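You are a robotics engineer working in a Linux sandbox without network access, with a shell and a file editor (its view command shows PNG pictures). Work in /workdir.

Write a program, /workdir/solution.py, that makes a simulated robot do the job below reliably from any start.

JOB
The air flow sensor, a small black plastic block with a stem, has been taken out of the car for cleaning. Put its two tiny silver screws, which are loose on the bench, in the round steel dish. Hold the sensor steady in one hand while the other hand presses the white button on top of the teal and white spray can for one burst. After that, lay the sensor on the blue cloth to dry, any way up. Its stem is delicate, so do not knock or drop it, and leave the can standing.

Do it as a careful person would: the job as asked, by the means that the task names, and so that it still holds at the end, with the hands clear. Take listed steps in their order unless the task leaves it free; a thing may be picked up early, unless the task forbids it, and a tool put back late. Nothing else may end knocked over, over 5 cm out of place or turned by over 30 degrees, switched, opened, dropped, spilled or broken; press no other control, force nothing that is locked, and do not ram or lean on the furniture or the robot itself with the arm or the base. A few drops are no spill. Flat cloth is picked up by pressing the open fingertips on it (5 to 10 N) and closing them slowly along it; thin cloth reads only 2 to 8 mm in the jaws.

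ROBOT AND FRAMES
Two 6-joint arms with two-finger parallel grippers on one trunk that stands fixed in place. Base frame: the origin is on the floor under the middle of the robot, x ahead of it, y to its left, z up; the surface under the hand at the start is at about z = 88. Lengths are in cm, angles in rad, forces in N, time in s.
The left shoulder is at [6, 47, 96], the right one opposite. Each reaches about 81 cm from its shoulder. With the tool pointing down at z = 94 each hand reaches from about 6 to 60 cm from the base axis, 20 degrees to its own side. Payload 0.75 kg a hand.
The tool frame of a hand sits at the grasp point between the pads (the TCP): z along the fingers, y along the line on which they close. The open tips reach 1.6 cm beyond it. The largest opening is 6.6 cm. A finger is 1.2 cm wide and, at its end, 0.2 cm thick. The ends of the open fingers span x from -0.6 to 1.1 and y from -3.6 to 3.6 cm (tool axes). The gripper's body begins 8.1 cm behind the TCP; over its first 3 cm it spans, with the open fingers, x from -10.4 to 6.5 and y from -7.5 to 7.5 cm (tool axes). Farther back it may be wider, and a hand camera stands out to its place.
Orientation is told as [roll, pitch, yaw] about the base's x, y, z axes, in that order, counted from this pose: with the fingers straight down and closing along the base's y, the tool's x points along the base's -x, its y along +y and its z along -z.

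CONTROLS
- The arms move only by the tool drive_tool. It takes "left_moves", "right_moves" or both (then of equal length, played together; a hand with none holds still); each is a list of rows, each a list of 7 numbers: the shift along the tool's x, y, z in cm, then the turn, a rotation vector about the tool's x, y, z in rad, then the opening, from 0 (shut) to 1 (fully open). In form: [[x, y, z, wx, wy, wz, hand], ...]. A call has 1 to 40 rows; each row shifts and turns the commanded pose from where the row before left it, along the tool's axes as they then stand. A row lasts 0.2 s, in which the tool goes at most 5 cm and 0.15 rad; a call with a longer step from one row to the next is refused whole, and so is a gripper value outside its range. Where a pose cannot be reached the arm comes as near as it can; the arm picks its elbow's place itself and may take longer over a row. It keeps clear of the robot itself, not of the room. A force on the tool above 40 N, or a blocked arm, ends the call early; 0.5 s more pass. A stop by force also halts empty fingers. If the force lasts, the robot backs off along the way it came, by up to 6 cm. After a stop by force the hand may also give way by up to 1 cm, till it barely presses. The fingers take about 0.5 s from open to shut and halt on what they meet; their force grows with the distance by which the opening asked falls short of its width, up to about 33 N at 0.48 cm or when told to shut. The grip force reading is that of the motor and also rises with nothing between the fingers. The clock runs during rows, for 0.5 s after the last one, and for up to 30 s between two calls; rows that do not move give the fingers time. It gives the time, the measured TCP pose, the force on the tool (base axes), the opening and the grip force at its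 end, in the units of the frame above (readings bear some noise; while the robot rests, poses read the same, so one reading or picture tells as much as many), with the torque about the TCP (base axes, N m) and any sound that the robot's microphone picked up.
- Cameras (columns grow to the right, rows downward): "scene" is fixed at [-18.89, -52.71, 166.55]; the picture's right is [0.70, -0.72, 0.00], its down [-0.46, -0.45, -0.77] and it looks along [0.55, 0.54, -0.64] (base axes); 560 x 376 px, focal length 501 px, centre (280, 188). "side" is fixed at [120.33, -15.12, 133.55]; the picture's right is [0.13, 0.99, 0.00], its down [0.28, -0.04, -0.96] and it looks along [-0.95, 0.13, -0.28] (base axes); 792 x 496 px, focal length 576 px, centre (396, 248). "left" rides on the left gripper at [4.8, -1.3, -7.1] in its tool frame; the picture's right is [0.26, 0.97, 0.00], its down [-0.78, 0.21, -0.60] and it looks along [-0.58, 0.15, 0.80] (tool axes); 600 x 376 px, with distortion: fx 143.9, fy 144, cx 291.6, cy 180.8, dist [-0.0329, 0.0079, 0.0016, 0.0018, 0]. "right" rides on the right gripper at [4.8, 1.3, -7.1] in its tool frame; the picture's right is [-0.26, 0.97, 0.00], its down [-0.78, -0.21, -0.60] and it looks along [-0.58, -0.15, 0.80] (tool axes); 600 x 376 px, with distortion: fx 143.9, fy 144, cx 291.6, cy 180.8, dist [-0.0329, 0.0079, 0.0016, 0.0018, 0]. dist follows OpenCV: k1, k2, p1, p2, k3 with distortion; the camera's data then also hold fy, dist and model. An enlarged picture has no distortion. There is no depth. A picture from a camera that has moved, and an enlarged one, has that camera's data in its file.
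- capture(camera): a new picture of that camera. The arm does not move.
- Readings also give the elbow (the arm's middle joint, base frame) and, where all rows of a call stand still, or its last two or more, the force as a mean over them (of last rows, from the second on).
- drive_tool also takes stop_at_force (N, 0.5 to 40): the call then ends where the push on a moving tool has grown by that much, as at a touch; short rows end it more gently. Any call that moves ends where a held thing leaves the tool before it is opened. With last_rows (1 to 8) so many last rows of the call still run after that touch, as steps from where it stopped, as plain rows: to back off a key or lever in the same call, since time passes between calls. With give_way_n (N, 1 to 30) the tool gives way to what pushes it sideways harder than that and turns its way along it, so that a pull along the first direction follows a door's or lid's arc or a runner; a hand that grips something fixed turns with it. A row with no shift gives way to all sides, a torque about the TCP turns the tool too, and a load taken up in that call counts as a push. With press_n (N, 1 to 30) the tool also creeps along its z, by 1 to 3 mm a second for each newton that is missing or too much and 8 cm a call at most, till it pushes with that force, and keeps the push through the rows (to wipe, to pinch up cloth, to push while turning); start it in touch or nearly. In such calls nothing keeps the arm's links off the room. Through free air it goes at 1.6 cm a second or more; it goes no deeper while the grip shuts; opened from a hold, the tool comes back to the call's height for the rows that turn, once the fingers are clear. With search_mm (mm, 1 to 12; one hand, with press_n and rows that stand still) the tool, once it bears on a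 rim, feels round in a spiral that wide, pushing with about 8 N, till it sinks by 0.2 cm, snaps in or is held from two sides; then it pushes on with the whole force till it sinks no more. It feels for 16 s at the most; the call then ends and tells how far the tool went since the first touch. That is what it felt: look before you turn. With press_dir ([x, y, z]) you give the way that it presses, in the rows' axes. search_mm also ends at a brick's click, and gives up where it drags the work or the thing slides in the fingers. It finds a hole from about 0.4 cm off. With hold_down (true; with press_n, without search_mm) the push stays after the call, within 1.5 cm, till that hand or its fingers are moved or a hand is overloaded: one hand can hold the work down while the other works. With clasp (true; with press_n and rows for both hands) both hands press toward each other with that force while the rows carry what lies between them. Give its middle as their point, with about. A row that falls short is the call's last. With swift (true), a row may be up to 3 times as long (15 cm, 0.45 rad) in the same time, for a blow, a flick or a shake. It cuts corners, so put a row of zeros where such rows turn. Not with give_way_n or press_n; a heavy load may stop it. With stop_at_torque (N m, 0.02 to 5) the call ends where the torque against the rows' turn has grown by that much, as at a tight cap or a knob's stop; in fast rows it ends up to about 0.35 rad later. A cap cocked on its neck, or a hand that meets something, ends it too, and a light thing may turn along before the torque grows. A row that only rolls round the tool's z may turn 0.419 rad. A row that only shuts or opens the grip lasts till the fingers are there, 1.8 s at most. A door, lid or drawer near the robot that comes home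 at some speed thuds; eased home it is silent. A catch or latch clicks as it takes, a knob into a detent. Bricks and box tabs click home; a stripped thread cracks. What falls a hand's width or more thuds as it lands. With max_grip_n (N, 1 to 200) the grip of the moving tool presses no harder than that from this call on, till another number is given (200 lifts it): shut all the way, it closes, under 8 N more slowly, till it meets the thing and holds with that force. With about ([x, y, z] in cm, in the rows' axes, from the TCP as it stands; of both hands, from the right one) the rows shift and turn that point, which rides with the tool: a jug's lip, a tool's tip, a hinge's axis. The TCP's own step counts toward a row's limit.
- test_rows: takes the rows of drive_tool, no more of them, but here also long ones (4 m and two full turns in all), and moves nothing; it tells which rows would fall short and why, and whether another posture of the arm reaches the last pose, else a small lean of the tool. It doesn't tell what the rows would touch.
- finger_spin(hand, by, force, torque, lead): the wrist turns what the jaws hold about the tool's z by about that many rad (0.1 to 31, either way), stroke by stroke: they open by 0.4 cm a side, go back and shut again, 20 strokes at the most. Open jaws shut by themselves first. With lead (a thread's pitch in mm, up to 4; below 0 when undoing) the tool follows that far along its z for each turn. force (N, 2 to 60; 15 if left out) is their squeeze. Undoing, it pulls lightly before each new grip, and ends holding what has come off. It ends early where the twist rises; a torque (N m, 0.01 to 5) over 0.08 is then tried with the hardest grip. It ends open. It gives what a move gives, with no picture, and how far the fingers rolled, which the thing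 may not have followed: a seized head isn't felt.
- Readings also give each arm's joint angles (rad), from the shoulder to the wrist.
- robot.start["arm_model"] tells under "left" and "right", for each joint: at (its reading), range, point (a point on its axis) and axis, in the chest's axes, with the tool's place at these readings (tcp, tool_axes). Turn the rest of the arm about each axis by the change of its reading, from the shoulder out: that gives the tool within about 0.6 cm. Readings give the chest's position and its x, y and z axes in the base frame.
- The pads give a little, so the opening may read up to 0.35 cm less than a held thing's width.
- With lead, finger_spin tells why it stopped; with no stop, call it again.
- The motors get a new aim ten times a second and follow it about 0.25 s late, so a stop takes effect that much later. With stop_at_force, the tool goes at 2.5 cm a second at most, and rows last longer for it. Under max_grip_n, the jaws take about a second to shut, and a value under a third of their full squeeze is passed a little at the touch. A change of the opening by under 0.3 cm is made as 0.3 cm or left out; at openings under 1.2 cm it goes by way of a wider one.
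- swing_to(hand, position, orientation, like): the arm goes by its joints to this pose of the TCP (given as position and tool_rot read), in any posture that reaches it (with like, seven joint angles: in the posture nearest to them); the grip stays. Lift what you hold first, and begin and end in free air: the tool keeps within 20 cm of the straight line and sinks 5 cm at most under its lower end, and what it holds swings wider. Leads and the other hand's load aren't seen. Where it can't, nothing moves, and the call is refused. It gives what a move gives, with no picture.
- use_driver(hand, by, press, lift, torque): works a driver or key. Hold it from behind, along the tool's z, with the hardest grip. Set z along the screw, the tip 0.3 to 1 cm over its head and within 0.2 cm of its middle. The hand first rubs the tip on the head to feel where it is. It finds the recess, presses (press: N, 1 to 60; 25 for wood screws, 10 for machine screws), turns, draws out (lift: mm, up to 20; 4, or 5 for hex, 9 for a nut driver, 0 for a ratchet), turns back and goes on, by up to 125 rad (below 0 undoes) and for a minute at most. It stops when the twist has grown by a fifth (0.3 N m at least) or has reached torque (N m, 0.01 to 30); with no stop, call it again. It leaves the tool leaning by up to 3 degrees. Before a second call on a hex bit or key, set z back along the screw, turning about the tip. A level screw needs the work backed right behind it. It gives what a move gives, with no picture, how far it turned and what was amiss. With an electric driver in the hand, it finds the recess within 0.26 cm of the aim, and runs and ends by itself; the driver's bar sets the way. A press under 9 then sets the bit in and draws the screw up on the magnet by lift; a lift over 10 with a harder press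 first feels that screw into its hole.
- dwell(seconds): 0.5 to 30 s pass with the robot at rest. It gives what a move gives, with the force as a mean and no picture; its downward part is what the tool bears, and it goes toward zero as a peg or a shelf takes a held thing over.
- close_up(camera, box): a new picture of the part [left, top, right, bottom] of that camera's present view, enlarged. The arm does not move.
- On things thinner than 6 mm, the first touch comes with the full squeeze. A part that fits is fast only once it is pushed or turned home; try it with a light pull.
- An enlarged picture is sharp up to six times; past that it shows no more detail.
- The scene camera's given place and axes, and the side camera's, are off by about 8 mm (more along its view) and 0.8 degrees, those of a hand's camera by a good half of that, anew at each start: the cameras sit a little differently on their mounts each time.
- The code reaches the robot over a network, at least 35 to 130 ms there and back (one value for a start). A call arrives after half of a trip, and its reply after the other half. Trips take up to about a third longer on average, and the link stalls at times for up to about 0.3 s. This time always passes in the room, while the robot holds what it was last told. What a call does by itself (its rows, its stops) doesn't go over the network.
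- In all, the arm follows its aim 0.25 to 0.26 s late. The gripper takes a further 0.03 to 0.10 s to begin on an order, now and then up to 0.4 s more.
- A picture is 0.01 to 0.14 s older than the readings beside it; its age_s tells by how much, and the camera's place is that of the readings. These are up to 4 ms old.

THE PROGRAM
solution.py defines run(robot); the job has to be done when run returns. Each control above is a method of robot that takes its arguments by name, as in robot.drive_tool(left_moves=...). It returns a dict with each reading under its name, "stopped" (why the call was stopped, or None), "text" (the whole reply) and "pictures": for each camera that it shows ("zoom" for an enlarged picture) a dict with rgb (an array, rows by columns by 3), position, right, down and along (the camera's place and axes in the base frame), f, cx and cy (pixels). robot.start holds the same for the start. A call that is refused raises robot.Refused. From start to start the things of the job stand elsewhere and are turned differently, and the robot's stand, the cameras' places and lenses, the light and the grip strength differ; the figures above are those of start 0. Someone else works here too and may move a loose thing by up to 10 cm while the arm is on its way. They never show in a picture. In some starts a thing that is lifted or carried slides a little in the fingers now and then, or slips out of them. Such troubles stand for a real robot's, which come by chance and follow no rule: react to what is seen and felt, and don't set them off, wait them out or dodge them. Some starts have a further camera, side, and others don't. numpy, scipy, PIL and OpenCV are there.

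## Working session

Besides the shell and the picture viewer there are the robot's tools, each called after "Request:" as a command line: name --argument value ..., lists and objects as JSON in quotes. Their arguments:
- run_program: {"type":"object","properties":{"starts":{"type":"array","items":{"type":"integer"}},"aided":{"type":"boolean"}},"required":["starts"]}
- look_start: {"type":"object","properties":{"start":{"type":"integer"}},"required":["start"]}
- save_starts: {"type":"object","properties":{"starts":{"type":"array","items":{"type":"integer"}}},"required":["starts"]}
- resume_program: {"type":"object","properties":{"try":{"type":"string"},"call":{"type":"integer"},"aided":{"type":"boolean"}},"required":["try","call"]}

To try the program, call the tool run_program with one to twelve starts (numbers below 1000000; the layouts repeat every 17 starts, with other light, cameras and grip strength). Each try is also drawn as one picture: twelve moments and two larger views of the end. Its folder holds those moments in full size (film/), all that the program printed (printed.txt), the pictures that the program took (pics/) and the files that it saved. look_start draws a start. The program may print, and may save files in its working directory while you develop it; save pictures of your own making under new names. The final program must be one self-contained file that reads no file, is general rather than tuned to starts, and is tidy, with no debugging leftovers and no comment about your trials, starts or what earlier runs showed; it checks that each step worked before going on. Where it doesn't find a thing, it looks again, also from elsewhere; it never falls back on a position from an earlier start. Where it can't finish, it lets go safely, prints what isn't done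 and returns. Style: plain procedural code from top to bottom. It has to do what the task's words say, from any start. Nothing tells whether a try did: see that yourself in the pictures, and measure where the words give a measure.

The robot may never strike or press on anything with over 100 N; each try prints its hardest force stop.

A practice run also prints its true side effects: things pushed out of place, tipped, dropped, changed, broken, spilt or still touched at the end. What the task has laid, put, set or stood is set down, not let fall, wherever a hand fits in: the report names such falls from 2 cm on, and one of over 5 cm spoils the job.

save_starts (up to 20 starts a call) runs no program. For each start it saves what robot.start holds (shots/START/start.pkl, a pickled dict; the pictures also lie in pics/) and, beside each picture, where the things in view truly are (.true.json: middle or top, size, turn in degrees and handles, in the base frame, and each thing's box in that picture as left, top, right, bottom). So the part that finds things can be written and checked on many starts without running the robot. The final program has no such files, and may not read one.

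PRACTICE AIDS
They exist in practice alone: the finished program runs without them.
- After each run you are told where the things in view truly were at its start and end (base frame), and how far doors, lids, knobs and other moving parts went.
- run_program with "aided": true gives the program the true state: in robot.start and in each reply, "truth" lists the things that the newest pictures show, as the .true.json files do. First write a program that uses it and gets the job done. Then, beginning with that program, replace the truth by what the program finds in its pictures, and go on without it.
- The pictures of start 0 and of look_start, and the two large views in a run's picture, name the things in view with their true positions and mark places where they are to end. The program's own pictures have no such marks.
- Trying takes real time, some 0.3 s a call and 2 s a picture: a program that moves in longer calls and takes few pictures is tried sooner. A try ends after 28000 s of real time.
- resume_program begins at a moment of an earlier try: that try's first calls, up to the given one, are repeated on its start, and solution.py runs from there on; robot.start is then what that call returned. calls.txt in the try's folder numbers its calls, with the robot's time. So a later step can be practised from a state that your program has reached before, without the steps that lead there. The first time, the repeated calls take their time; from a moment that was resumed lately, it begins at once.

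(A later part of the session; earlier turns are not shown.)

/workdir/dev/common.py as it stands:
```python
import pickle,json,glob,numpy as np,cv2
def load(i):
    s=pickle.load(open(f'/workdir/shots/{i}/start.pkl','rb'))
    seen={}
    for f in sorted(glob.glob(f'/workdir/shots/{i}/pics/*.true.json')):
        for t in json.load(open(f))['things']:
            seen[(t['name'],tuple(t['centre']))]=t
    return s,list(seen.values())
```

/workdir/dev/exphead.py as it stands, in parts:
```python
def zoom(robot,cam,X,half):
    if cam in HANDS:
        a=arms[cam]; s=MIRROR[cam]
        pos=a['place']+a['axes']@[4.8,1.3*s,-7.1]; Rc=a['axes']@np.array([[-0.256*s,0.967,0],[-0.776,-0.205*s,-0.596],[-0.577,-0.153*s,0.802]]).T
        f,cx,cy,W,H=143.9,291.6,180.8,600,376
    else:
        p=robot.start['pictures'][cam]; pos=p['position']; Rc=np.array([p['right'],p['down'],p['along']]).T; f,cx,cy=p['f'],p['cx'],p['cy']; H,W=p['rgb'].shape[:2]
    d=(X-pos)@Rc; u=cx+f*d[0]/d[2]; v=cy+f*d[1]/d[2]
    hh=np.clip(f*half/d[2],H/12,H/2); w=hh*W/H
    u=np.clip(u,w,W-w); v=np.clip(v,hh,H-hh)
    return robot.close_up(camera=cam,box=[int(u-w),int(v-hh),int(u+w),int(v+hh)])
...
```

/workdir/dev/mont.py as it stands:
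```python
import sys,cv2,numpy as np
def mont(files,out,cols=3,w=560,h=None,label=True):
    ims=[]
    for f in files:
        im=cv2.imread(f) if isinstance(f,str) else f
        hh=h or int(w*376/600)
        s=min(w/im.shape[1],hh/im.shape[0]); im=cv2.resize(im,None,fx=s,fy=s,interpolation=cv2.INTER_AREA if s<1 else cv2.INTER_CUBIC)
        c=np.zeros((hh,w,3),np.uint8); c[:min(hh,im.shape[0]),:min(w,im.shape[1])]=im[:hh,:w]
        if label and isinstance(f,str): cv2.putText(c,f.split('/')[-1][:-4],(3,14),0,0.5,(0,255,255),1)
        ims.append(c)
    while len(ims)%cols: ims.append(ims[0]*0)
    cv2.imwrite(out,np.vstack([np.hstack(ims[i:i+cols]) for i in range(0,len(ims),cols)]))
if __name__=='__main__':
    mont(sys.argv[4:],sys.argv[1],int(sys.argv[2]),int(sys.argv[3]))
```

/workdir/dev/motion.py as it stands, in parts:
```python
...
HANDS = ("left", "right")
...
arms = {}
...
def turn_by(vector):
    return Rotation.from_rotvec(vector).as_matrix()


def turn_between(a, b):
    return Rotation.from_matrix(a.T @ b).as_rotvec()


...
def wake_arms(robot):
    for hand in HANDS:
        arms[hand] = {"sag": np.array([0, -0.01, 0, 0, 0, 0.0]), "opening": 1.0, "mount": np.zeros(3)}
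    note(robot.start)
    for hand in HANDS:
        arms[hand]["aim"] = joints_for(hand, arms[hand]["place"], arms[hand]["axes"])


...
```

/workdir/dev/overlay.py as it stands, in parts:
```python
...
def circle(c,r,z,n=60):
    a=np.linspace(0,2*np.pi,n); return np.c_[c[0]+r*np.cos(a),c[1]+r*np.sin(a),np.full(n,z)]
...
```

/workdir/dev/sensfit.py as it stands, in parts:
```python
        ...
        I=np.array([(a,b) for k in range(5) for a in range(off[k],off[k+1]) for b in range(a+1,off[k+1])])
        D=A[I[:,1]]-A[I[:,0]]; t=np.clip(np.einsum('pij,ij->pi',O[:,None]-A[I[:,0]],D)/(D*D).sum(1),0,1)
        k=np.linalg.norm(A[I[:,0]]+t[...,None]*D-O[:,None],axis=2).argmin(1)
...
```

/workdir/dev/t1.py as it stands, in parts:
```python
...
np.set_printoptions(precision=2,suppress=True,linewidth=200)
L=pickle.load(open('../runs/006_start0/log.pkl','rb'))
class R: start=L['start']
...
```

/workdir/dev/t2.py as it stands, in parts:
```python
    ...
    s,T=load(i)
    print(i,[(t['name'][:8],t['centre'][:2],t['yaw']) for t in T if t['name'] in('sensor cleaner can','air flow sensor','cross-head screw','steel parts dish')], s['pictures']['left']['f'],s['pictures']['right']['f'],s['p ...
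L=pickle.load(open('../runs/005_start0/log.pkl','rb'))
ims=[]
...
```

View /workdir/dev/m.png

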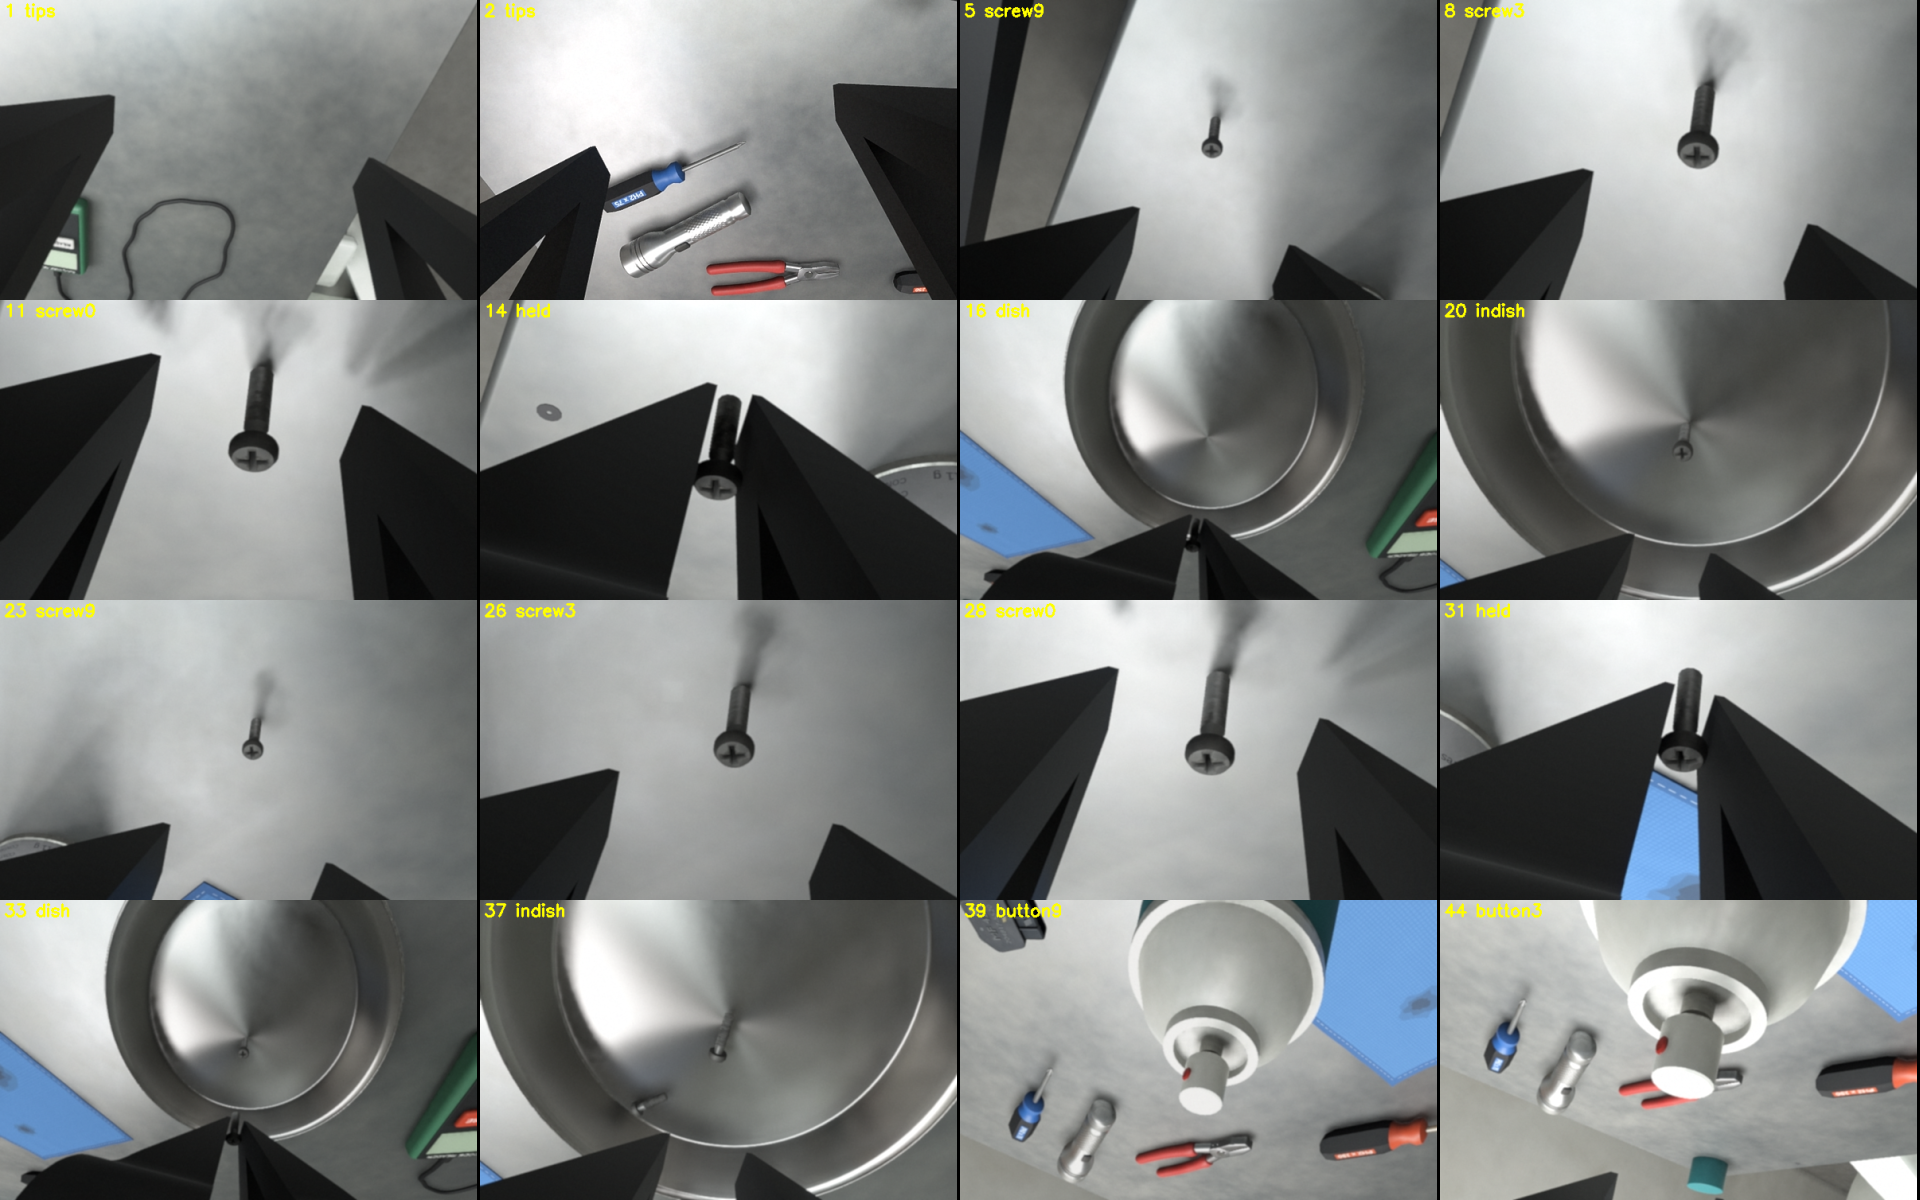

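```bash
cd /workdir/dev; cp vision.py vision_old.py; cat > vision.py <<'E'


def as_view(picture):
    axes = Rotation.from_matrix(np.array([picture["right"], picture["down"], picture["along"]]).T).as_matrix()
    rgb = np.ascontiguousarray(picture["rgb"])
    return {"rgb": rgb, "place": np.array(picture["position"], float), "axes": axes, "f": picture["f"],
            "centre": np.array([picture["cx"], picture["cy"]]) - 0.5, "size": np.array(rgb.shape[1::-1]),
            "free": np.ones(rgb.shape[:2], np.uint8)}


def pixels(view, points):
    d = (points - view["place"]) @ view["axes"]
    return view["centre"] + view["f"] * d[..., :2] / np.maximum(d[..., 2:], 0.3)


def on_level(view, pixel, z):
    pixel = np.asarray(pixel, float)
    ray = np.concatenate([(pixel - view["centre"]) / view["f"], np.ones(pixel.shape[:-1] + (1,))], -1) @ view["axes"].T
    return view["place"] + ray * (z - view["place"][2]) / np.minimum(ray[..., 2:], -1e-3)


def pixels_per_cm(view, point):
    return view["f"] / max((point - view["place"]) @ view["axes"][:, 2], 0.3)


def sample(image, uv):
    return ndimage.map_coordinates(image, [uv[..., 1], uv[..., 0]], order=1, output=float)


def cover(view, points):
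    hull = cv2.convexHull(np.clip(pixels(view, points), -9000, 9000).astype(np.int32))
    cv2.fillConvexPoly(view["free"], hull, 0)


def shrunk(view, factor):
    size = np.maximum(8, view["size"] * min(factor, 1.0)).astype(int)
    scale = size / view["size"]
    return {**view, "size": size, "f": view["f"] * scale.mean(), "centre": (view["centre"] + 0.5) * scale - 0.5,
            "rgb": cv2.resize(view["rgb"], tuple(size), interpolation=cv2.INTER_AREA),
            "free": cv2.resize(view["free"], tuple(size), interpolation=cv2.INTER_NEAREST)}


def log_grey(view, blur):
    return cv2.GaussianBlur(np.log(view["rgb"].astype(np.float32).mean(2) + 25), (0, 0), blur)


def slopes(view, blur):
    grey = log_grey(view, blur)
    return [cv2.Sobel(grey, cv2.CV_32F, 1 - k, k) * view["free"] / 8 for k in (0, 1)]


def outline(view, shape, place, axes, spacing):
    """Points on the shape's visible contours, with their outward normals in the picture."""
    hulls = []
    for part in shape["solids"] + shape.get("lines", []):
        points = part @ axes.T + place
        uv = pixels(view, points)
        order = cv2.convexHull(uv.astype(np.float32), returnPoints=False)[:, 0]
        edge = np.roll(uv[order], -1, 0) - uv[order]
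        length = np.linalg.norm(edge, axis=1) + 1e-9
        hulls.append((points[order], uv[order], np.c_[edge[:, 1], -edge[:, 0]] / length[:, None], length))
    found, normals = [], []
    for i, (points, uv, normal, length) in enumerate(hulls):
        way = np.r_[0, np.cumsum(length)]
        at = np.arange(min(spacing, way[-1]) / 2, way[-1], max(spacing, way[-1] / 300))
        k = np.searchsorted(way, at) - 1
        p = points[k] + ((at - way[k]) / length[k])[:, None] * (np.roll(points, -1, 0)[k] - points[k])
        keep = np.ones(len(p), bool)
        for j, (_, uv2, normal2, _) in enumerate(hulls[:len(shape["solids"])]):
            if j != i and i < len(shape["solids"]):
                keep &= (pixels(view, p) @ normal2.T - (uv2 * normal2).sum(1)).max(1) > (0.3 if j < i else -0.3)
        found.append(p[keep])
        normals.append(normal[k][keep])
    return np.vstack(found), np.vstack(normals)


def edge_strength(shape, gx, gy, nx, ny):
    size = np.hypot(gx, gy) + 1e-6
    across = (gx * nx + gy * ny) / size
    across = np.maximum(across, 0) if shape["dark"] else np.abs(across)
    return across ** 4 * size / (size + shape["contrast"])


def match(view, shape, poses, radius):
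    """Slides each pose's outline over the picture by up to radius cm; gives the best placed ones first."""
    place, axes = poses[0]
    view = shrunk(view, shape["scale"] / pixels_per_cm(view, place + axes @ shape["middle"]))
    r = int(radius * pixels_per_cm(view, place + axes @ shape["middle"])) + 2
    gx, gy = slopes(view, 0.8)
    maps = [cv2.dilate(edge_strength(shape, gx, gy, np.cos(a), np.sin(a)), np.ones((3, 3))) for a in np.arange(16) * np.pi / 8]
    maps = np.pad(np.where(view["free"], maps, 0.25), ((0, 0), (2 * r, 2 * r), (2 * r, 2 * r)), constant_values=0.25)
    results = []
    for place, axes in poses:
        points, normals = outline(view, shape, place, axes, 2.0)
        uv = np.clip(np.round(pixels(view, points)), -r, view["size"] + r - 1).astype(int) + r
        ways = np.round(np.arctan2(normals[:, 1], normals[:, 0]) * 8 / np.pi).astype(int) % 16
        total = sum(maps[k, v:v + 2 * r + 1, u:u + 2 * r + 1] for k, (u, v) in zip(ways, uv)) / len(ways)
        _, score, _, shift = cv2.minMaxLoc(cv2.blur(total, (3, 3)))
        middle = place + axes @ shape["middle"]
        results.append((score, place + on_level(view, pixels(view, middle) + shift - r, middle[2]) - middle, axes))
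    return sorted(results, key=lambda result: -result[0])


def fit(view, shape, place, axes, slack, span):
    """Draws the outline onto edges up to span cm away. slack is how far each of the six coordinates may be off."""
    middle, change = place + axes @ shape["middle"], np.zeros(6)
    view = shrunk(view, 4 * shape["scale"] / pixels_per_cm(view, middle))
    gx, gy = slopes(view, 1.1)
    score = 0.0
    for within in np.geomspace(max(span * pixels_per_cm(view, middle), 3), 2, 8):
        pivot, turned = middle + change[:3], turn_by(change[3:]) @ axes
        points, normals = outline(view, shape, pivot - turned @ shape["middle"], turned, 3.0)
        uv = pixels(view, points)
        seen = sample(view["free"], uv) > 0.9
        if seen.sum() < 12:
            break
        points, normals, uv = points[seen], normals[seen], uv[seen]
        steps = np.linspace(-within, within, int(4 * within) | 1)
        probes = uv[:, None] + steps[:, None] * normals[:, None]
        px, py = sample(gx, probes), sample(gy, probes)
        strength = edge_strength(shape, px, py, normals[:, :1], normals[:, 1:])
        peak = (strength * np.sqrt(np.hypot(px, py)) / (1 + 0.3 * (steps / within) ** 2)).argmax(1)
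        offset, strength = steps[peak], strength[np.arange(len(peak)), peak]
        d = (points - view["place"]) @ view["axes"]
        slope = view["f"] / d[:, 2:] * np.c_[normals, -(normals * d[:, :2]).sum(1) / d[:, 2]] @ view["axes"].T
        rows = np.c_[slope, np.cross(points - pivot, slope)]
        step, prior = np.zeros(6), np.diag(1 / np.square(slack))
        for spread in (within, within / 2, within / 3):
            weight = strength / (1 + ((offset - rows @ step) / spread) ** 2) ** 2 / 12
            step = np.linalg.solve(rows.T @ (rows * weight[:, None]) + prior, rows.T @ (weight * offset) - prior @ change)
        change = change + step
        score = (strength * (np.abs(offset) < 1.9)).mean() * min(1, 1.5 * seen.mean())
    turned = turn_by(change[3:]) @ axes
    return score, middle + change[:3] - turned @ shape["middle"], turned
E
cat > shapes.py <<'E'


def ring(radius, z, x=0.0, y=0.0, count=32):
    a = np.linspace(0, 2 * np.pi, count, endpoint=False)
    return np.c_[x + radius * np.cos(a), y + radius * np.sin(a), np.full(count, z)]


def lathe(*profile):
    return np.vstack([ring(radius, z) for radius, z in profile])


def prism(corners, low, high):
    return np.array([[x, y, z] for z in (low, high) for x, y in corners])


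SENSOR = {"dark": True, "contrast": 0.04, "scale": 9, "middle": np.array([0, 0.3, 4.4]), "solids": [
    prism([(-1.53, 1.36), (-1.39, 1.54), (1.46, 1.48), (1.68, 1.25), (2.02, -0.44), (1.57, -1.01), (0.91, -1.31),
           (-0.91, -1.3), (-1.18, -1.11)], 4.7, 6.1),
    prism([(-0.98, 1), (1.48, 1), (1.48, 2.67), (-0.98, 2.67)], 5.05, 5.78),
    prism([*ring(0.55, 0, -2.01, 1.3, 14)[:, :2], (-1.38, 1.67), (-1.27, -0.36)], 4.68, 5.23),
    prism([*ring(0.55, 0, 1.9, -1.6, 14)[:, :2], (0.28, -1.47), (1.88, -0.6)], 4.68, 5.23),
    lathe((0.83, 0.05), (0.83, 4.8))]}
E
cat > dv.py <<'E'
import os,pickle,glob,json,sys,time
D=os.path.dirname(os.path.abspath(__file__)) if '__file__' in dir() else '.'
from mont import mont
def draw(view,shape,place,axes,im=None,col=(0,0,255),sp=4):
    im=np.ascontiguousarray(view['rgb'][:,:,::-1]) if im is None else im
    for u in pixels(view,outline(view,shape,place,axes,sp)[0]):
        if abs(u).max()<3000: cv2.circle(im,tuple((u*16).astype(int)),12,col,-1,cv2.LINE_AA,4)
    return im
def label(im,t,y=18,col=(0,255,255)):
    cv2.putText(im,str(t),(4,y),0,0.55,(0,0,0),3); cv2.putText(im,str(t),(4,y),0,0.55,col,1); return im
def logof(run): return pickle.load(open(f'/workdir/runs/{run}/log.pkl','rb'))
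np.set_printoptions(precision=2,suppress=True,linewidth=200)
E
cat > t3.py <<'E'
for f in 'motion shapes vision dv'.split(): exec(open(f+'.py').read())
from scipy.optimize import least_squares
def fing(P,w):
    t,a,b,T,c=P
    one=np.array([[0.6,0,1.6],[-0.6,0,1.6],[0.6,t,1.6],[-0.6,t,1.6],[a,0,-1.4],[-b,0,-1.4],[a+c,T,-1.4],[-b,T,-1.4]])+[0,w/2,0]
    return {'dark':True,'contrast':0.04,'scale':20,'middle':np.array([0,0,1.]),'solids':[one,one*[1,-1,1]]}
V=[]
for run,h,ns in (('005_start0','left',(1,8,11,14,28,31)),('005_start0','right',(2,)),('006_start0','right',(6,9)),('006_start8','right',(6,9))):
    for e in logof(run)['log']:
        if e['n'] in ns and 'zoom' in e['pictures']:
            V.append((as_view(e['pictures']['zoom']),e['arms'][h],(run[-1],h)))
keys=sorted({k for _,_,k in V}); P=np.array([0.2,1.3,1.3,1.4,0]); M=np.zeros((len(keys),3))
for i,k in enumerate(keys):
    v,a,_=[x for x in V if x[2]==k][0]; s,p,R=fit(v,fing(P,a['width']),a['place'],a['axes'],[1,1,1,1e-4,1e-4,1e-4],0.8); M[i]=(p-a['place'])@a['axes']; print(k,s,M[i])
for rng in (20,14,10,7,5,3):
    C=[]
    for v,a,k in V:
        i=keys.index(k); sh=fing(P,a['width']); p=a['place']+a['axes']@M[i]; X,n=outline(v,sh,p,a['axes'],4); O=(X-p)@a['axes']
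        g=slopes(v,1.1); uv=pixels(v,X); t=np.arange(-rng,rng+.1,0.25); S=uv[:,None]+t[:,None]*n[:,None]; d=sample(g[0],S)*n[:,:1]+sample(g[1],S)*n[:,1:]
        ok=(d.max(1)>0.05)&(O[:,2]>-1.2); A=np.vstack(sh['solids']); O=O[ok]
        I=np.array([(x,y) for k_ in (0,8) for x in range(k_,k_+8) for y in range(x+1,k_+8)]); Dd=A[I[:,1]]-A[I[:,0]]
        tt=np.clip(np.einsum('pij,ij->pi',O[:,None]-A[I[:,0]],Dd)/(Dd*Dd).sum(1),0,1); kk=np.linalg.norm(A[I[:,0]]+tt[...,None]*Dd-O[:,None],axis=2).argmin(1)
        C.append((I[kk],tt[np.arange(len(kk)),kk][:,None],n[ok],(uv+t[d.argmax(1),None]*n)[ok]))
    def res(z):
        out=[(z[:5]-[0.2,1.3,1.3,1.4,0])*[20,1,1,1,3]]
        for (v,a,k),(I,t,n,E) in zip(V,C):
            A=np.vstack(fing(z[:5],a['width'])['solids']); O=A[I[:,0]]*(1-t)+A[I[:,1]]*t+z[5:].reshape(-1,3)[keys.index(k)]
            out.append(((pixels(v,O@a['axes'].T+a['place'])-E)*n).sum(1))
        return np.concatenate(out)
    r=least_squares(res,np.r_[P,M.ravel()],loss='soft_l1'); P=r.x[:5]; M=r.x[5:].reshape(-1,3); print(P,M.ravel(),np.median(abs(r.fun)))
mont([draw(v,fing(P,a['width']),a['place']+a['axes']@M[keys.index(k)],a['axes']) for v,a,k in V],'m.png',3,600)
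E
python3 t3.py
```

```text
('0', 'left') 0.49049149770291633 [ 0.51 -0.07 -0.93]
('0', 'right') 0.47889216187297984 [ 0.53  0.02 -0.38]
[ 0.15  1.41  0.53  1.52 -0.22] [ 0.36 -0.06 -0.51  0.36 -0.02  0.25] 1.4360130842931813
[ 0.12  1.52  0.66  1.51 -0.34] [ 0.34 -0.06 -0.43  0.37 -0.05  0.27] 1.234190167212359
[ 0.12  1.59  0.66  1.51 -0.41] [ 0.34 -0.05 -0.42  0.37 -0.05  0.27] 1.245079159898636
[ 0.13  1.56  0.65  1.53 -0.39] [ 0.33 -0.05 -0.41  0.37 -0.05  0.27] 1.2833771340746667
[ 0.13  1.51  0.62  1.52 -0.34] [ 0.33 -0.05 -0.39  0.37 -0.05  0.27] 1.1809206204750122
[ 0.14  1.54  0.57  1.51 -0.36] [ 0.31 -0.04 -0.37  0.36 -0.06  0.27] 0.9849828054592473
```

View /workdir/dev/m.png

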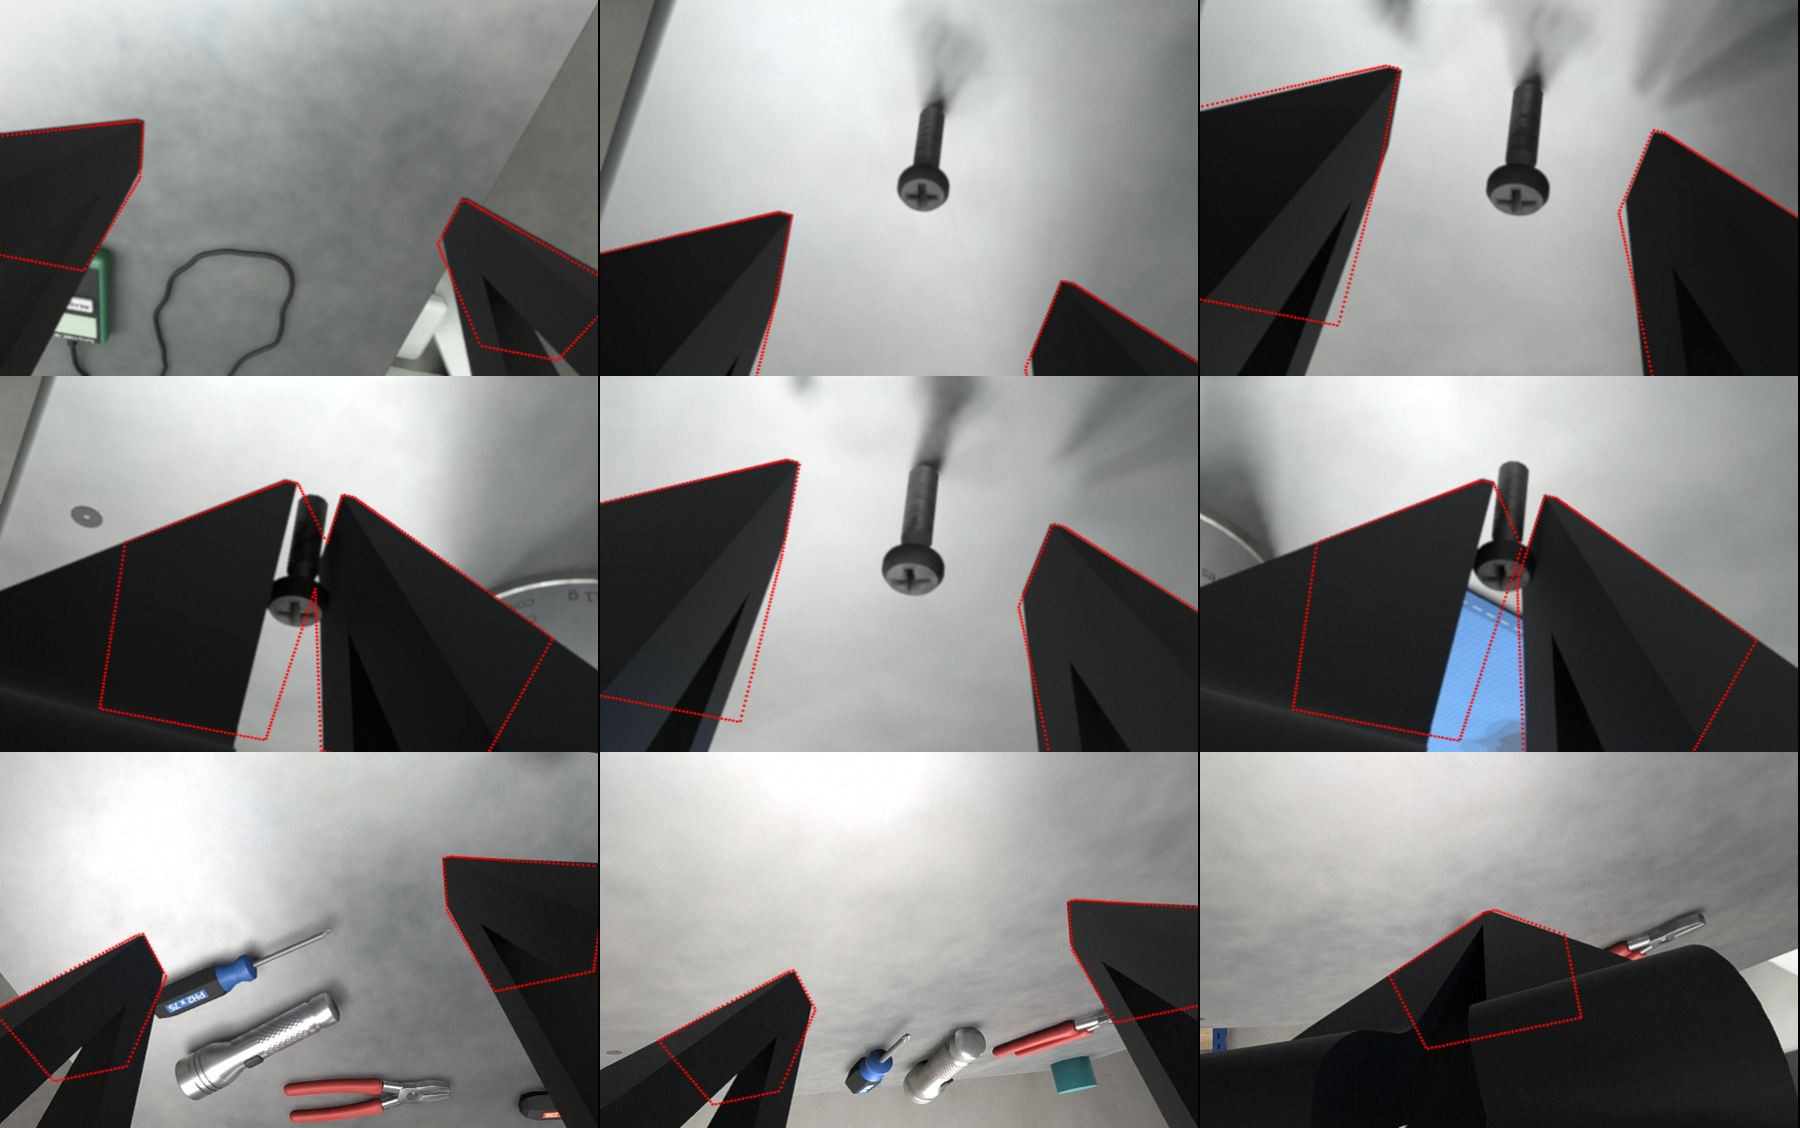

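```bash
cd /workdir/dev; sed -i 's/P=np.array(\[0.2,1.3,1.3,1.4,0\])/P=np.array([0.15,0.6,0.6,1.4,0.7])/; s/(z\[:5\]-\[0.2,1.3,1.3,1.4,0\])\*\[20,1,1,1,3\]/(z[:5]-[0.2,0.6,0.6,1.4,0.7])*[20,1,1,1,1]/; s/(6,9))/(6,))/g' t3.py; python3 t3.py
```

```text
('0', 'left') 0.489148078859026 [ 0.31 -0.05 -0.33]
('0', 'right') 0.46977462309248785 [ 0.33 -0.03  0.25]
[0.13 0.   0.64 1.51 1.19] [ 0.34 -0.06 -0.42  0.35 -0.04  0.3 ] 1.249373538369432
[ 0.12 -1.62  0.66  1.51  2.8 ] [ 0.34 -0.05 -0.42  0.36 -0.04  0.3 ] 1.2326338520371927
[ 0.13 -0.52  2.76  1.52  1.7 ] [ 0.34 -0.05 -0.43  0.38 -0.03  0.25] 1.121351252223786
[ 0.15 -2.18  2.71  1.49  3.37] [ 0.31 -0.05 -0.39  0.39 -0.02  0.19] 0.8603437859975356
[ 0.15 -4.54  2.74  1.5   5.74] [ 0.31 -0.05 -0.37  0.39 -0.02  0.19] 0.7670590573626911
[ 0.16 -3.82  4.75  1.5   5.02] [ 0.3  -0.05 -0.35  0.37 -0.05  0.25] 0.705192879816025
```

View /workdir/dev/m.png

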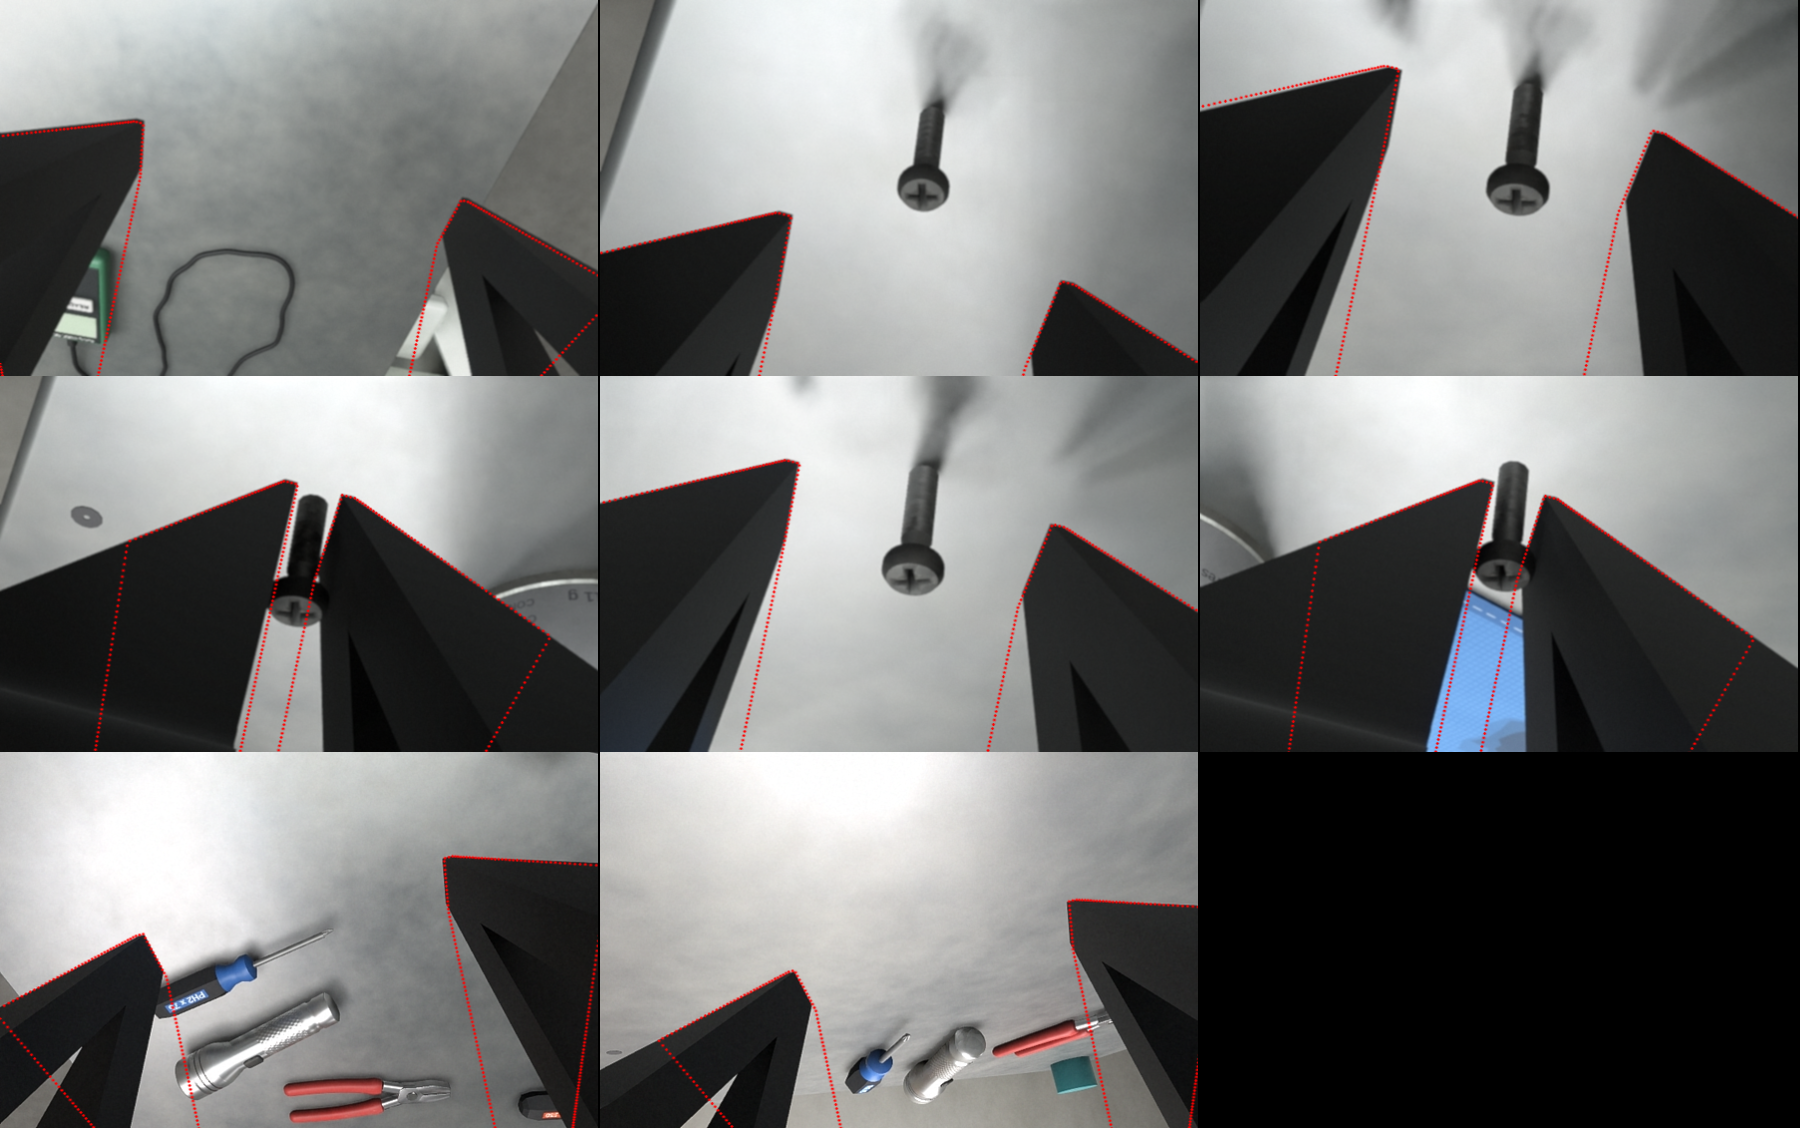

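```bash
cd /workdir/dev; cat > t4.py <<'E'
for f in 'motion shapes vision dv'.split(): exec(open(f+'.py').read())
from common import load
def fing(w):
    one=np.array([[0.6,0,1.6],[-0.6,0,1.6],[0.6,.15,1.6],[-0.6,.15,1.6],[0.5,0,-1.4],[-0.6,0,-1.4],[1.19,1.5,-1.4],[-0.6,1.5,-1.4]])+[0,w/2,0]
    return {'dark':True,'contrast':0.04,'scale':20,'middle':np.array([0,0,1.]),'solids':[one,one*[1,-1,1]]}
out=[];ims=[]
for i in range(17):
    s,T=load(i)
    class R: start=s
    wake_arms(R)
    for h in HANDS:
        p=dict(s['pictures'][h]); K=np.array([[p['f'],0,p['cx']-.5],[0,p['fy'],p['cy']-.5],[0,0,1]]); K2=np.array([[432,0,299.5],[0,432,239.5],[0,0,1.]])
        m=cv2.initUndistortRectifyMap(K,np.array(p['dist']),None,K2,(600,376),cv2.CV_32FC1); p['rgb']=cv2.remap(p['rgb'],*m,cv2.INTER_CUBIC); p.update(f=432,cx=300,cy=240)
        v=as_view(p); a=arms[h]; sc,pl,R_=fit(v,fing(a['width']),a['place'],a['axes'],[1,1,1,1e-4,1e-4,1e-4],0.8)
        sc,pl,R_=fit(v,fing(a['width']),pl,a['axes'],[1,1,1,1e-4,1e-4,1e-4],0.3)
        out.append((pl-a['place'])@a['axes']); print(i,h,round(sc,2),out[-1],(v['place']-a['place'])@a['axes']); ims.append(draw(v,fing(a['width']),pl,R_))
print(np.mean(out,0),np.median(out,0),np.std(out,0)); mont(ims,'m.png',6,320)
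E
python3 t4.py
```

```text
0 left 0.46 [ 0.35 -0.05 -0.46] [ 4.83 -1.31 -7.06]
0 right 0.45 [ 0.36 -0.03  0.21] [ 4.78  1.35 -7.12]
1 left 0.46 [0.08 0.28 0.04] [ 4.8  -1.34 -7.08]
1 right 0.52 [ 0.56  0.14 -0.56] [ 4.84  1.33 -7.13]
2 left 0.43 [ 0.4   0.47 -0.02] [ 4.77 -1.23 -7.1 ]
2 right 0.5 [0.06 0.31 0.5 ] [ 4.84  1.25 -7.15]
3 left 0.27 [ 0.8  -0.67 -0.84] [ 4.86 -1.28 -7.06]
3 right 0.45 [-0.33 -0.15  0.27] [ 4.76  1.26 -7.13]
4 left 0.38 [ 0.33  0.51 -0.57] [ 4.81 -1.23 -7.09]
4 right 0.48 [ 0.56  0.18 -0.45] [ 4.79  1.22 -7.11]
5 left 0.46 [-0.37  0.07  0.97] [ 4.73 -1.25 -7.01]
5 right 0.07 [ 0.08 -0.39 -0.72] [ 4.87  1.28 -7.12]
6 left 0.46 [0.49 0.02 0.11] [ 4.87 -1.27 -7.08]
6 right 0.5 [ 0.4  -0.03 -0.4 ] [ 4.74  1.27 -7.12]
7 left 0.44 [ 0.47  0.16 -0.01] [ 4.84 -1.33 -7.07]
7 right 0.53 [ 0.24  0.26 -1.14] [ 4.72  1.33 -7.16]
8 left 0.49 [0.04 0.24 0.14] [ 4.86 -1.27 -7.09]
8 right 0.54 [-0.14  0.4  -0.1 ] [ 4.77  1.23 -7.13]
9 left 0.47 [ 0.26 -0.52  0.76] [ 4.77 -1.31 -7.07]
9 right 0.47 [-0.42  0.13  0.66] [ 4.85  1.3  -7.11]
10 left 0.46 [-0.47  0.04  0.9 ] [ 4.7 -1.3 -7. ]
10 right 0.5 [ 0.69  0.35 -0.88] [ 4.8   1.34 -7.13]
11 left 0.44 [0.29 0.13 0.12] [ 4.72 -1.29 -7.09]
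11 right 0.54 [-0.39  0.69 -0.36] [ 4.87  1.33 -7.15]
12 left 0.48 [-0.46 -0.34  1.19] [ 4.7  -1.22 -6.91]
12 right 0.43 [ 0.39 -0.06 -0.57] [ 4.77  1.24 -7.13]
13 left 0.49 [ 0.34 -0.09 -0.52] [ 4.76 -1.28 -7.09]
13 right 0.52 [ 0.42  0.13 -0.26] [ 4.82  1.3  -7.14]
14 left 0.46 [-0.25  0.2   0.43] [ 4.78 -1.31 -7.08]
14 right 0.5 [ 0.41  0.16 -0.49] [ 4.79  1.32 -7.11]
15 left 0.5 [ 0.58 -0.39  0.06] [ 4.79 -1.35 -7.12]
15 right 0.49 [ 0.58 -0.13 -0.48] [ 4.81  1.36 -7.13]
16 left 0.49 [ 0.48  0.4  -0.83] [ 4.8  -1.26 -7.07]
16 right 0.53 [ 0.01  0.41 -0.88] [ 4.83  1.22 -7.13]
[ 0.2   0.08 -0.12] [ 0.34  0.13 -0.18] [0.36 0.3  0.58]
```

View /workdir/dev/m.png

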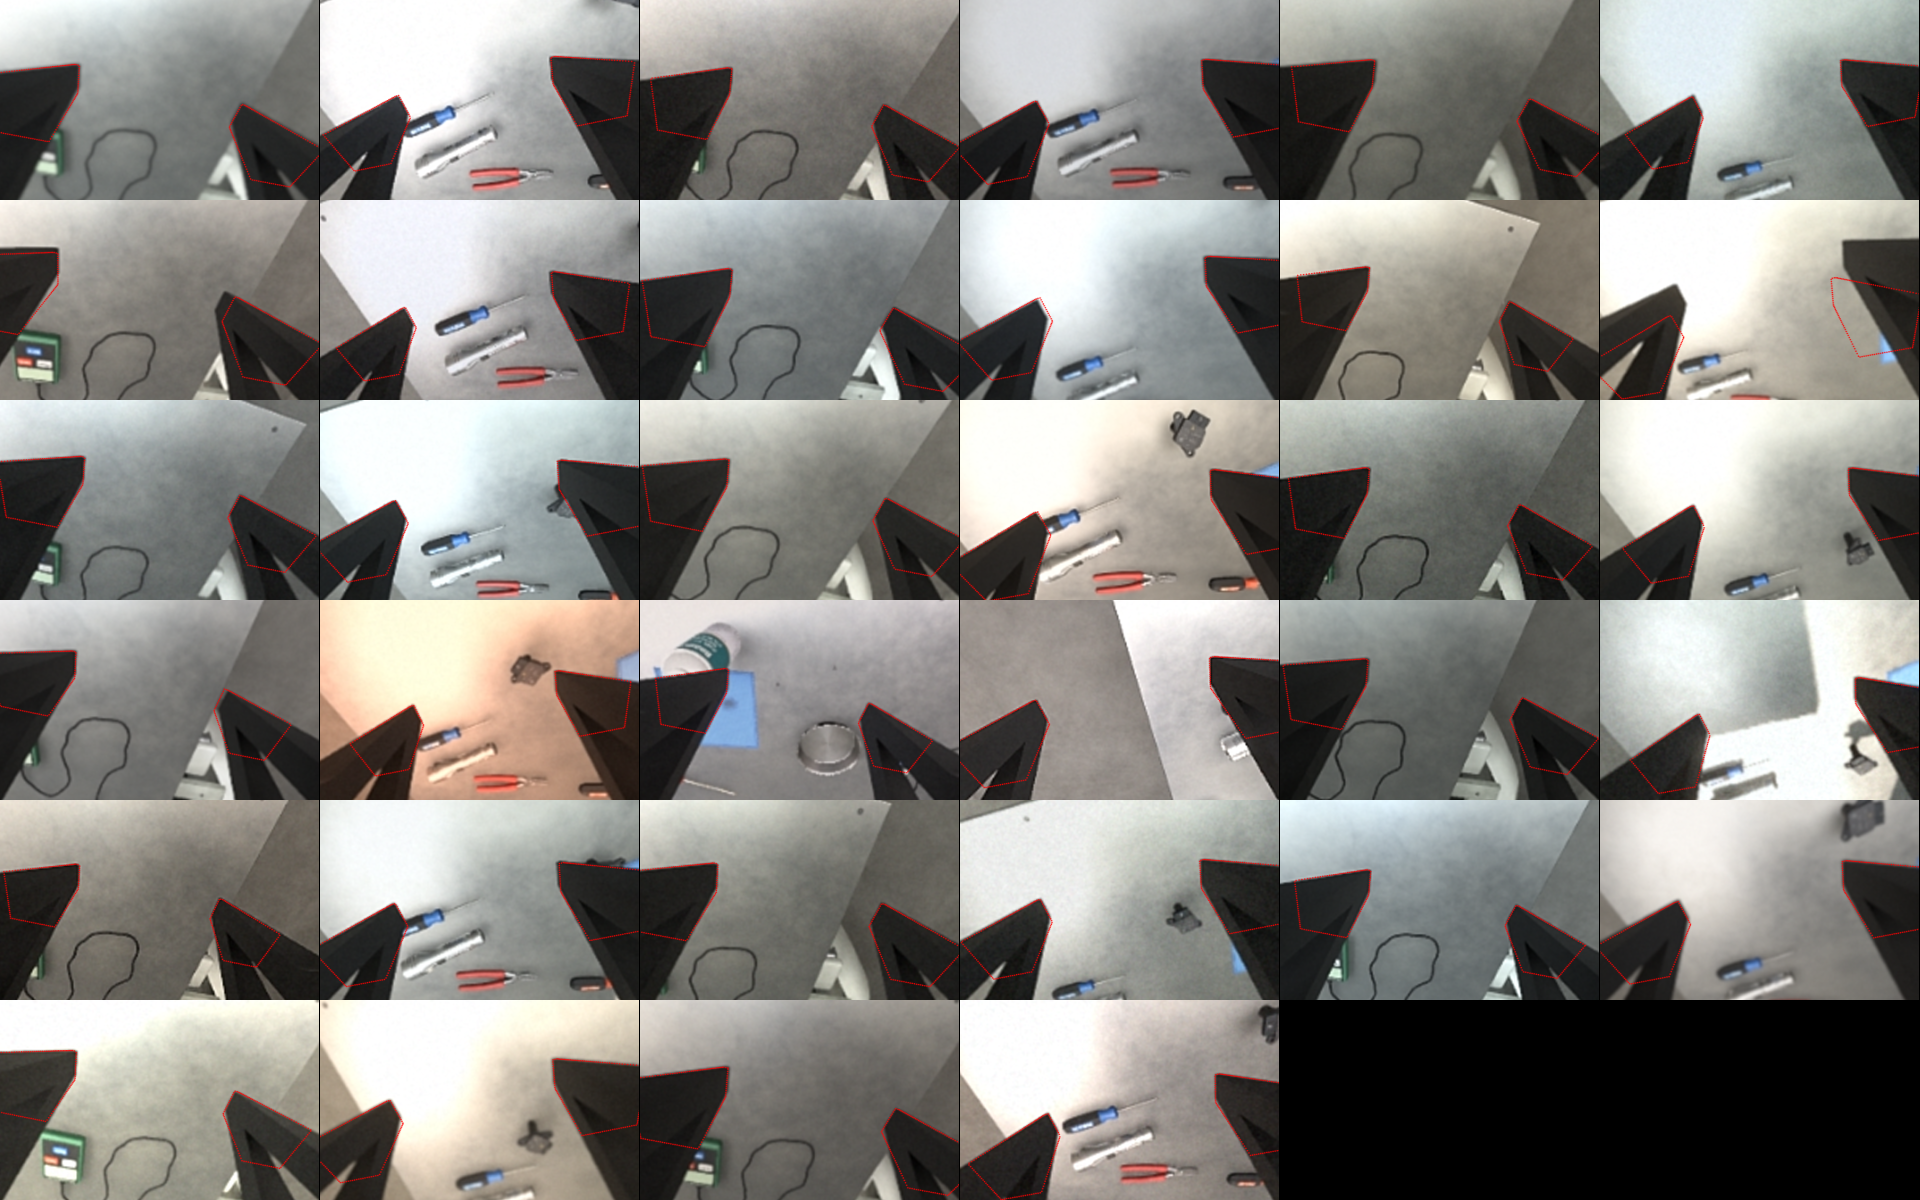

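```bash
cd /workdir/dev; cat > t5.py <<'E'
for f in 'motion shapes vision dv'.split(): exec(open(f+'.py').read())
L={e['n']:e for e in logof('005_start0')['log']}
def hv(n,M=np.array([0.18,-0.05,-0.42])):
    e=L[n]; v=as_view(e['pictures']['zoom']); a=e['arms']['left']; v['place']=v['place']-a['axes']@M; return v
SCREW={"dark":False,"contrast":0.015,"scale":20,"middle":np.array([0,0,1.2]),"solids":[lathe((0.35,1.4),(0.35,1.6),(0.27,1.7)),lathe((0.175,0.03),(0.175,1.45))]}
CAN={"dark":False,"contrast":0.02,"scale":8,"middle":np.array([0,0,17.]),"solids":[lathe((3.3,0),(3.3,15.6)),lathe((3.36,15.5),(3.36,15.9)),lathe((1.68,18.0),(1.68,18.45)),lathe((0.76,18.6),(0.76,20))],
 "lines":[lathe((0.76,18.6),(0.76,20)),ring(0.76,20),ring(1.68,18.45),ring(3.36,15.9)]}
DISH={"dark":False,"contrast":0.02,"scale":4,"middle":np.array([0,0,4.2]),"solids":[],"lines":[ring(7.4,4.2),ring(5.8,1.35)]}
ims=[]
for sh,ns,P in ((SCREW,(5,8,11),[26.1,-5.8,88]),(SCREW,(23,26,28),[37.7,1,88]),(CAN,(39,44,49),[37,-13,88]),(DISH,(16,33,20),[52.2,12.6,88])):
    for n in ns:
        v=hv(n); t=time.time(); s0,p,R=match(v,sh,[(np.array(P,float),np.eye(3))],2.0)[0]
        s,p,R=fit(v,sh,p,R,[2,2,.5,.05,.05,.05],0.2 if sh is SCREW else 0.6); print(n,s0,s,p+R@sh['middle']-P-sh['middle'],np.degrees(turn_between(np.eye(3),R)),time.time()-t)
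        ims.append(draw(v,sh,p,R))
mont(ims,'m.png',3,600)
E
python3 t5.py
```

```text
5 0.8831148250529919 0.8676148756576282 [ 0.26  0.33 -0.06] [-0.02 -0.13  0.  ] 0.04832196235656738
8 0.8826149053534778 0.8699295292169247 [ 0.22  0.11 -0.14] [ 0.55 -0.07 -0.03] 0.015375375747680664
11 0.8811004660410174 0.8706811798841985 [ 0.21  0.03 -0.16] [ 0.52 -0.12  0.01] 0.015243053436279297
23 0.8806898116438651 0.8647664166634828 [ 0.14  0.36 -0.05] [ 0.06 -0.19  0.01] 0.033795833587646484
26 0.8638384475692084 0.8669701619429363 [ 0.15  0.14 -0.13] [ 0.62 -0.13 -0.02] 0.015942096710205078
28 0.8736852966585634 0.8740331225057655 [ 0.15  0.02 -0.16] [ 0.55 -0.13  0.01] 0.014283895492553711
39 0.5139348360462985 0.5208759558840882 [ 0.32  0.02 -0.44] [-0.84 -1.03 -0.05] 0.030444860458374023
44 0.4416614963768832 0.41616487270720165 [ 0.85 -0.9  -0.68] [-4.15 -3.17  0.15] 0.025132179260253906
49 0.3974881982257299 0.28488229420104294 [ 0.    0.33 -0.22] [ 2.97 -0.29  0.06] 0.02292323112487793
16 0.622059644039884 0.506502965876496 [ 0.12  0.18 -0.04] [ 1.48 -0.51 -0.16] 0.016779422760009766
33 0.62333242213756 0.5165031238183437 [ 0.1   0.18 -0.03] [ 1.43 -0.61 -0.02] 0.015180349349975586
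20 0.4685992874651609 0.3357051689528724 [-0.15  0.56  0.35] [ 1.05 -1.09 -0.07] 0.00947880744934082
```

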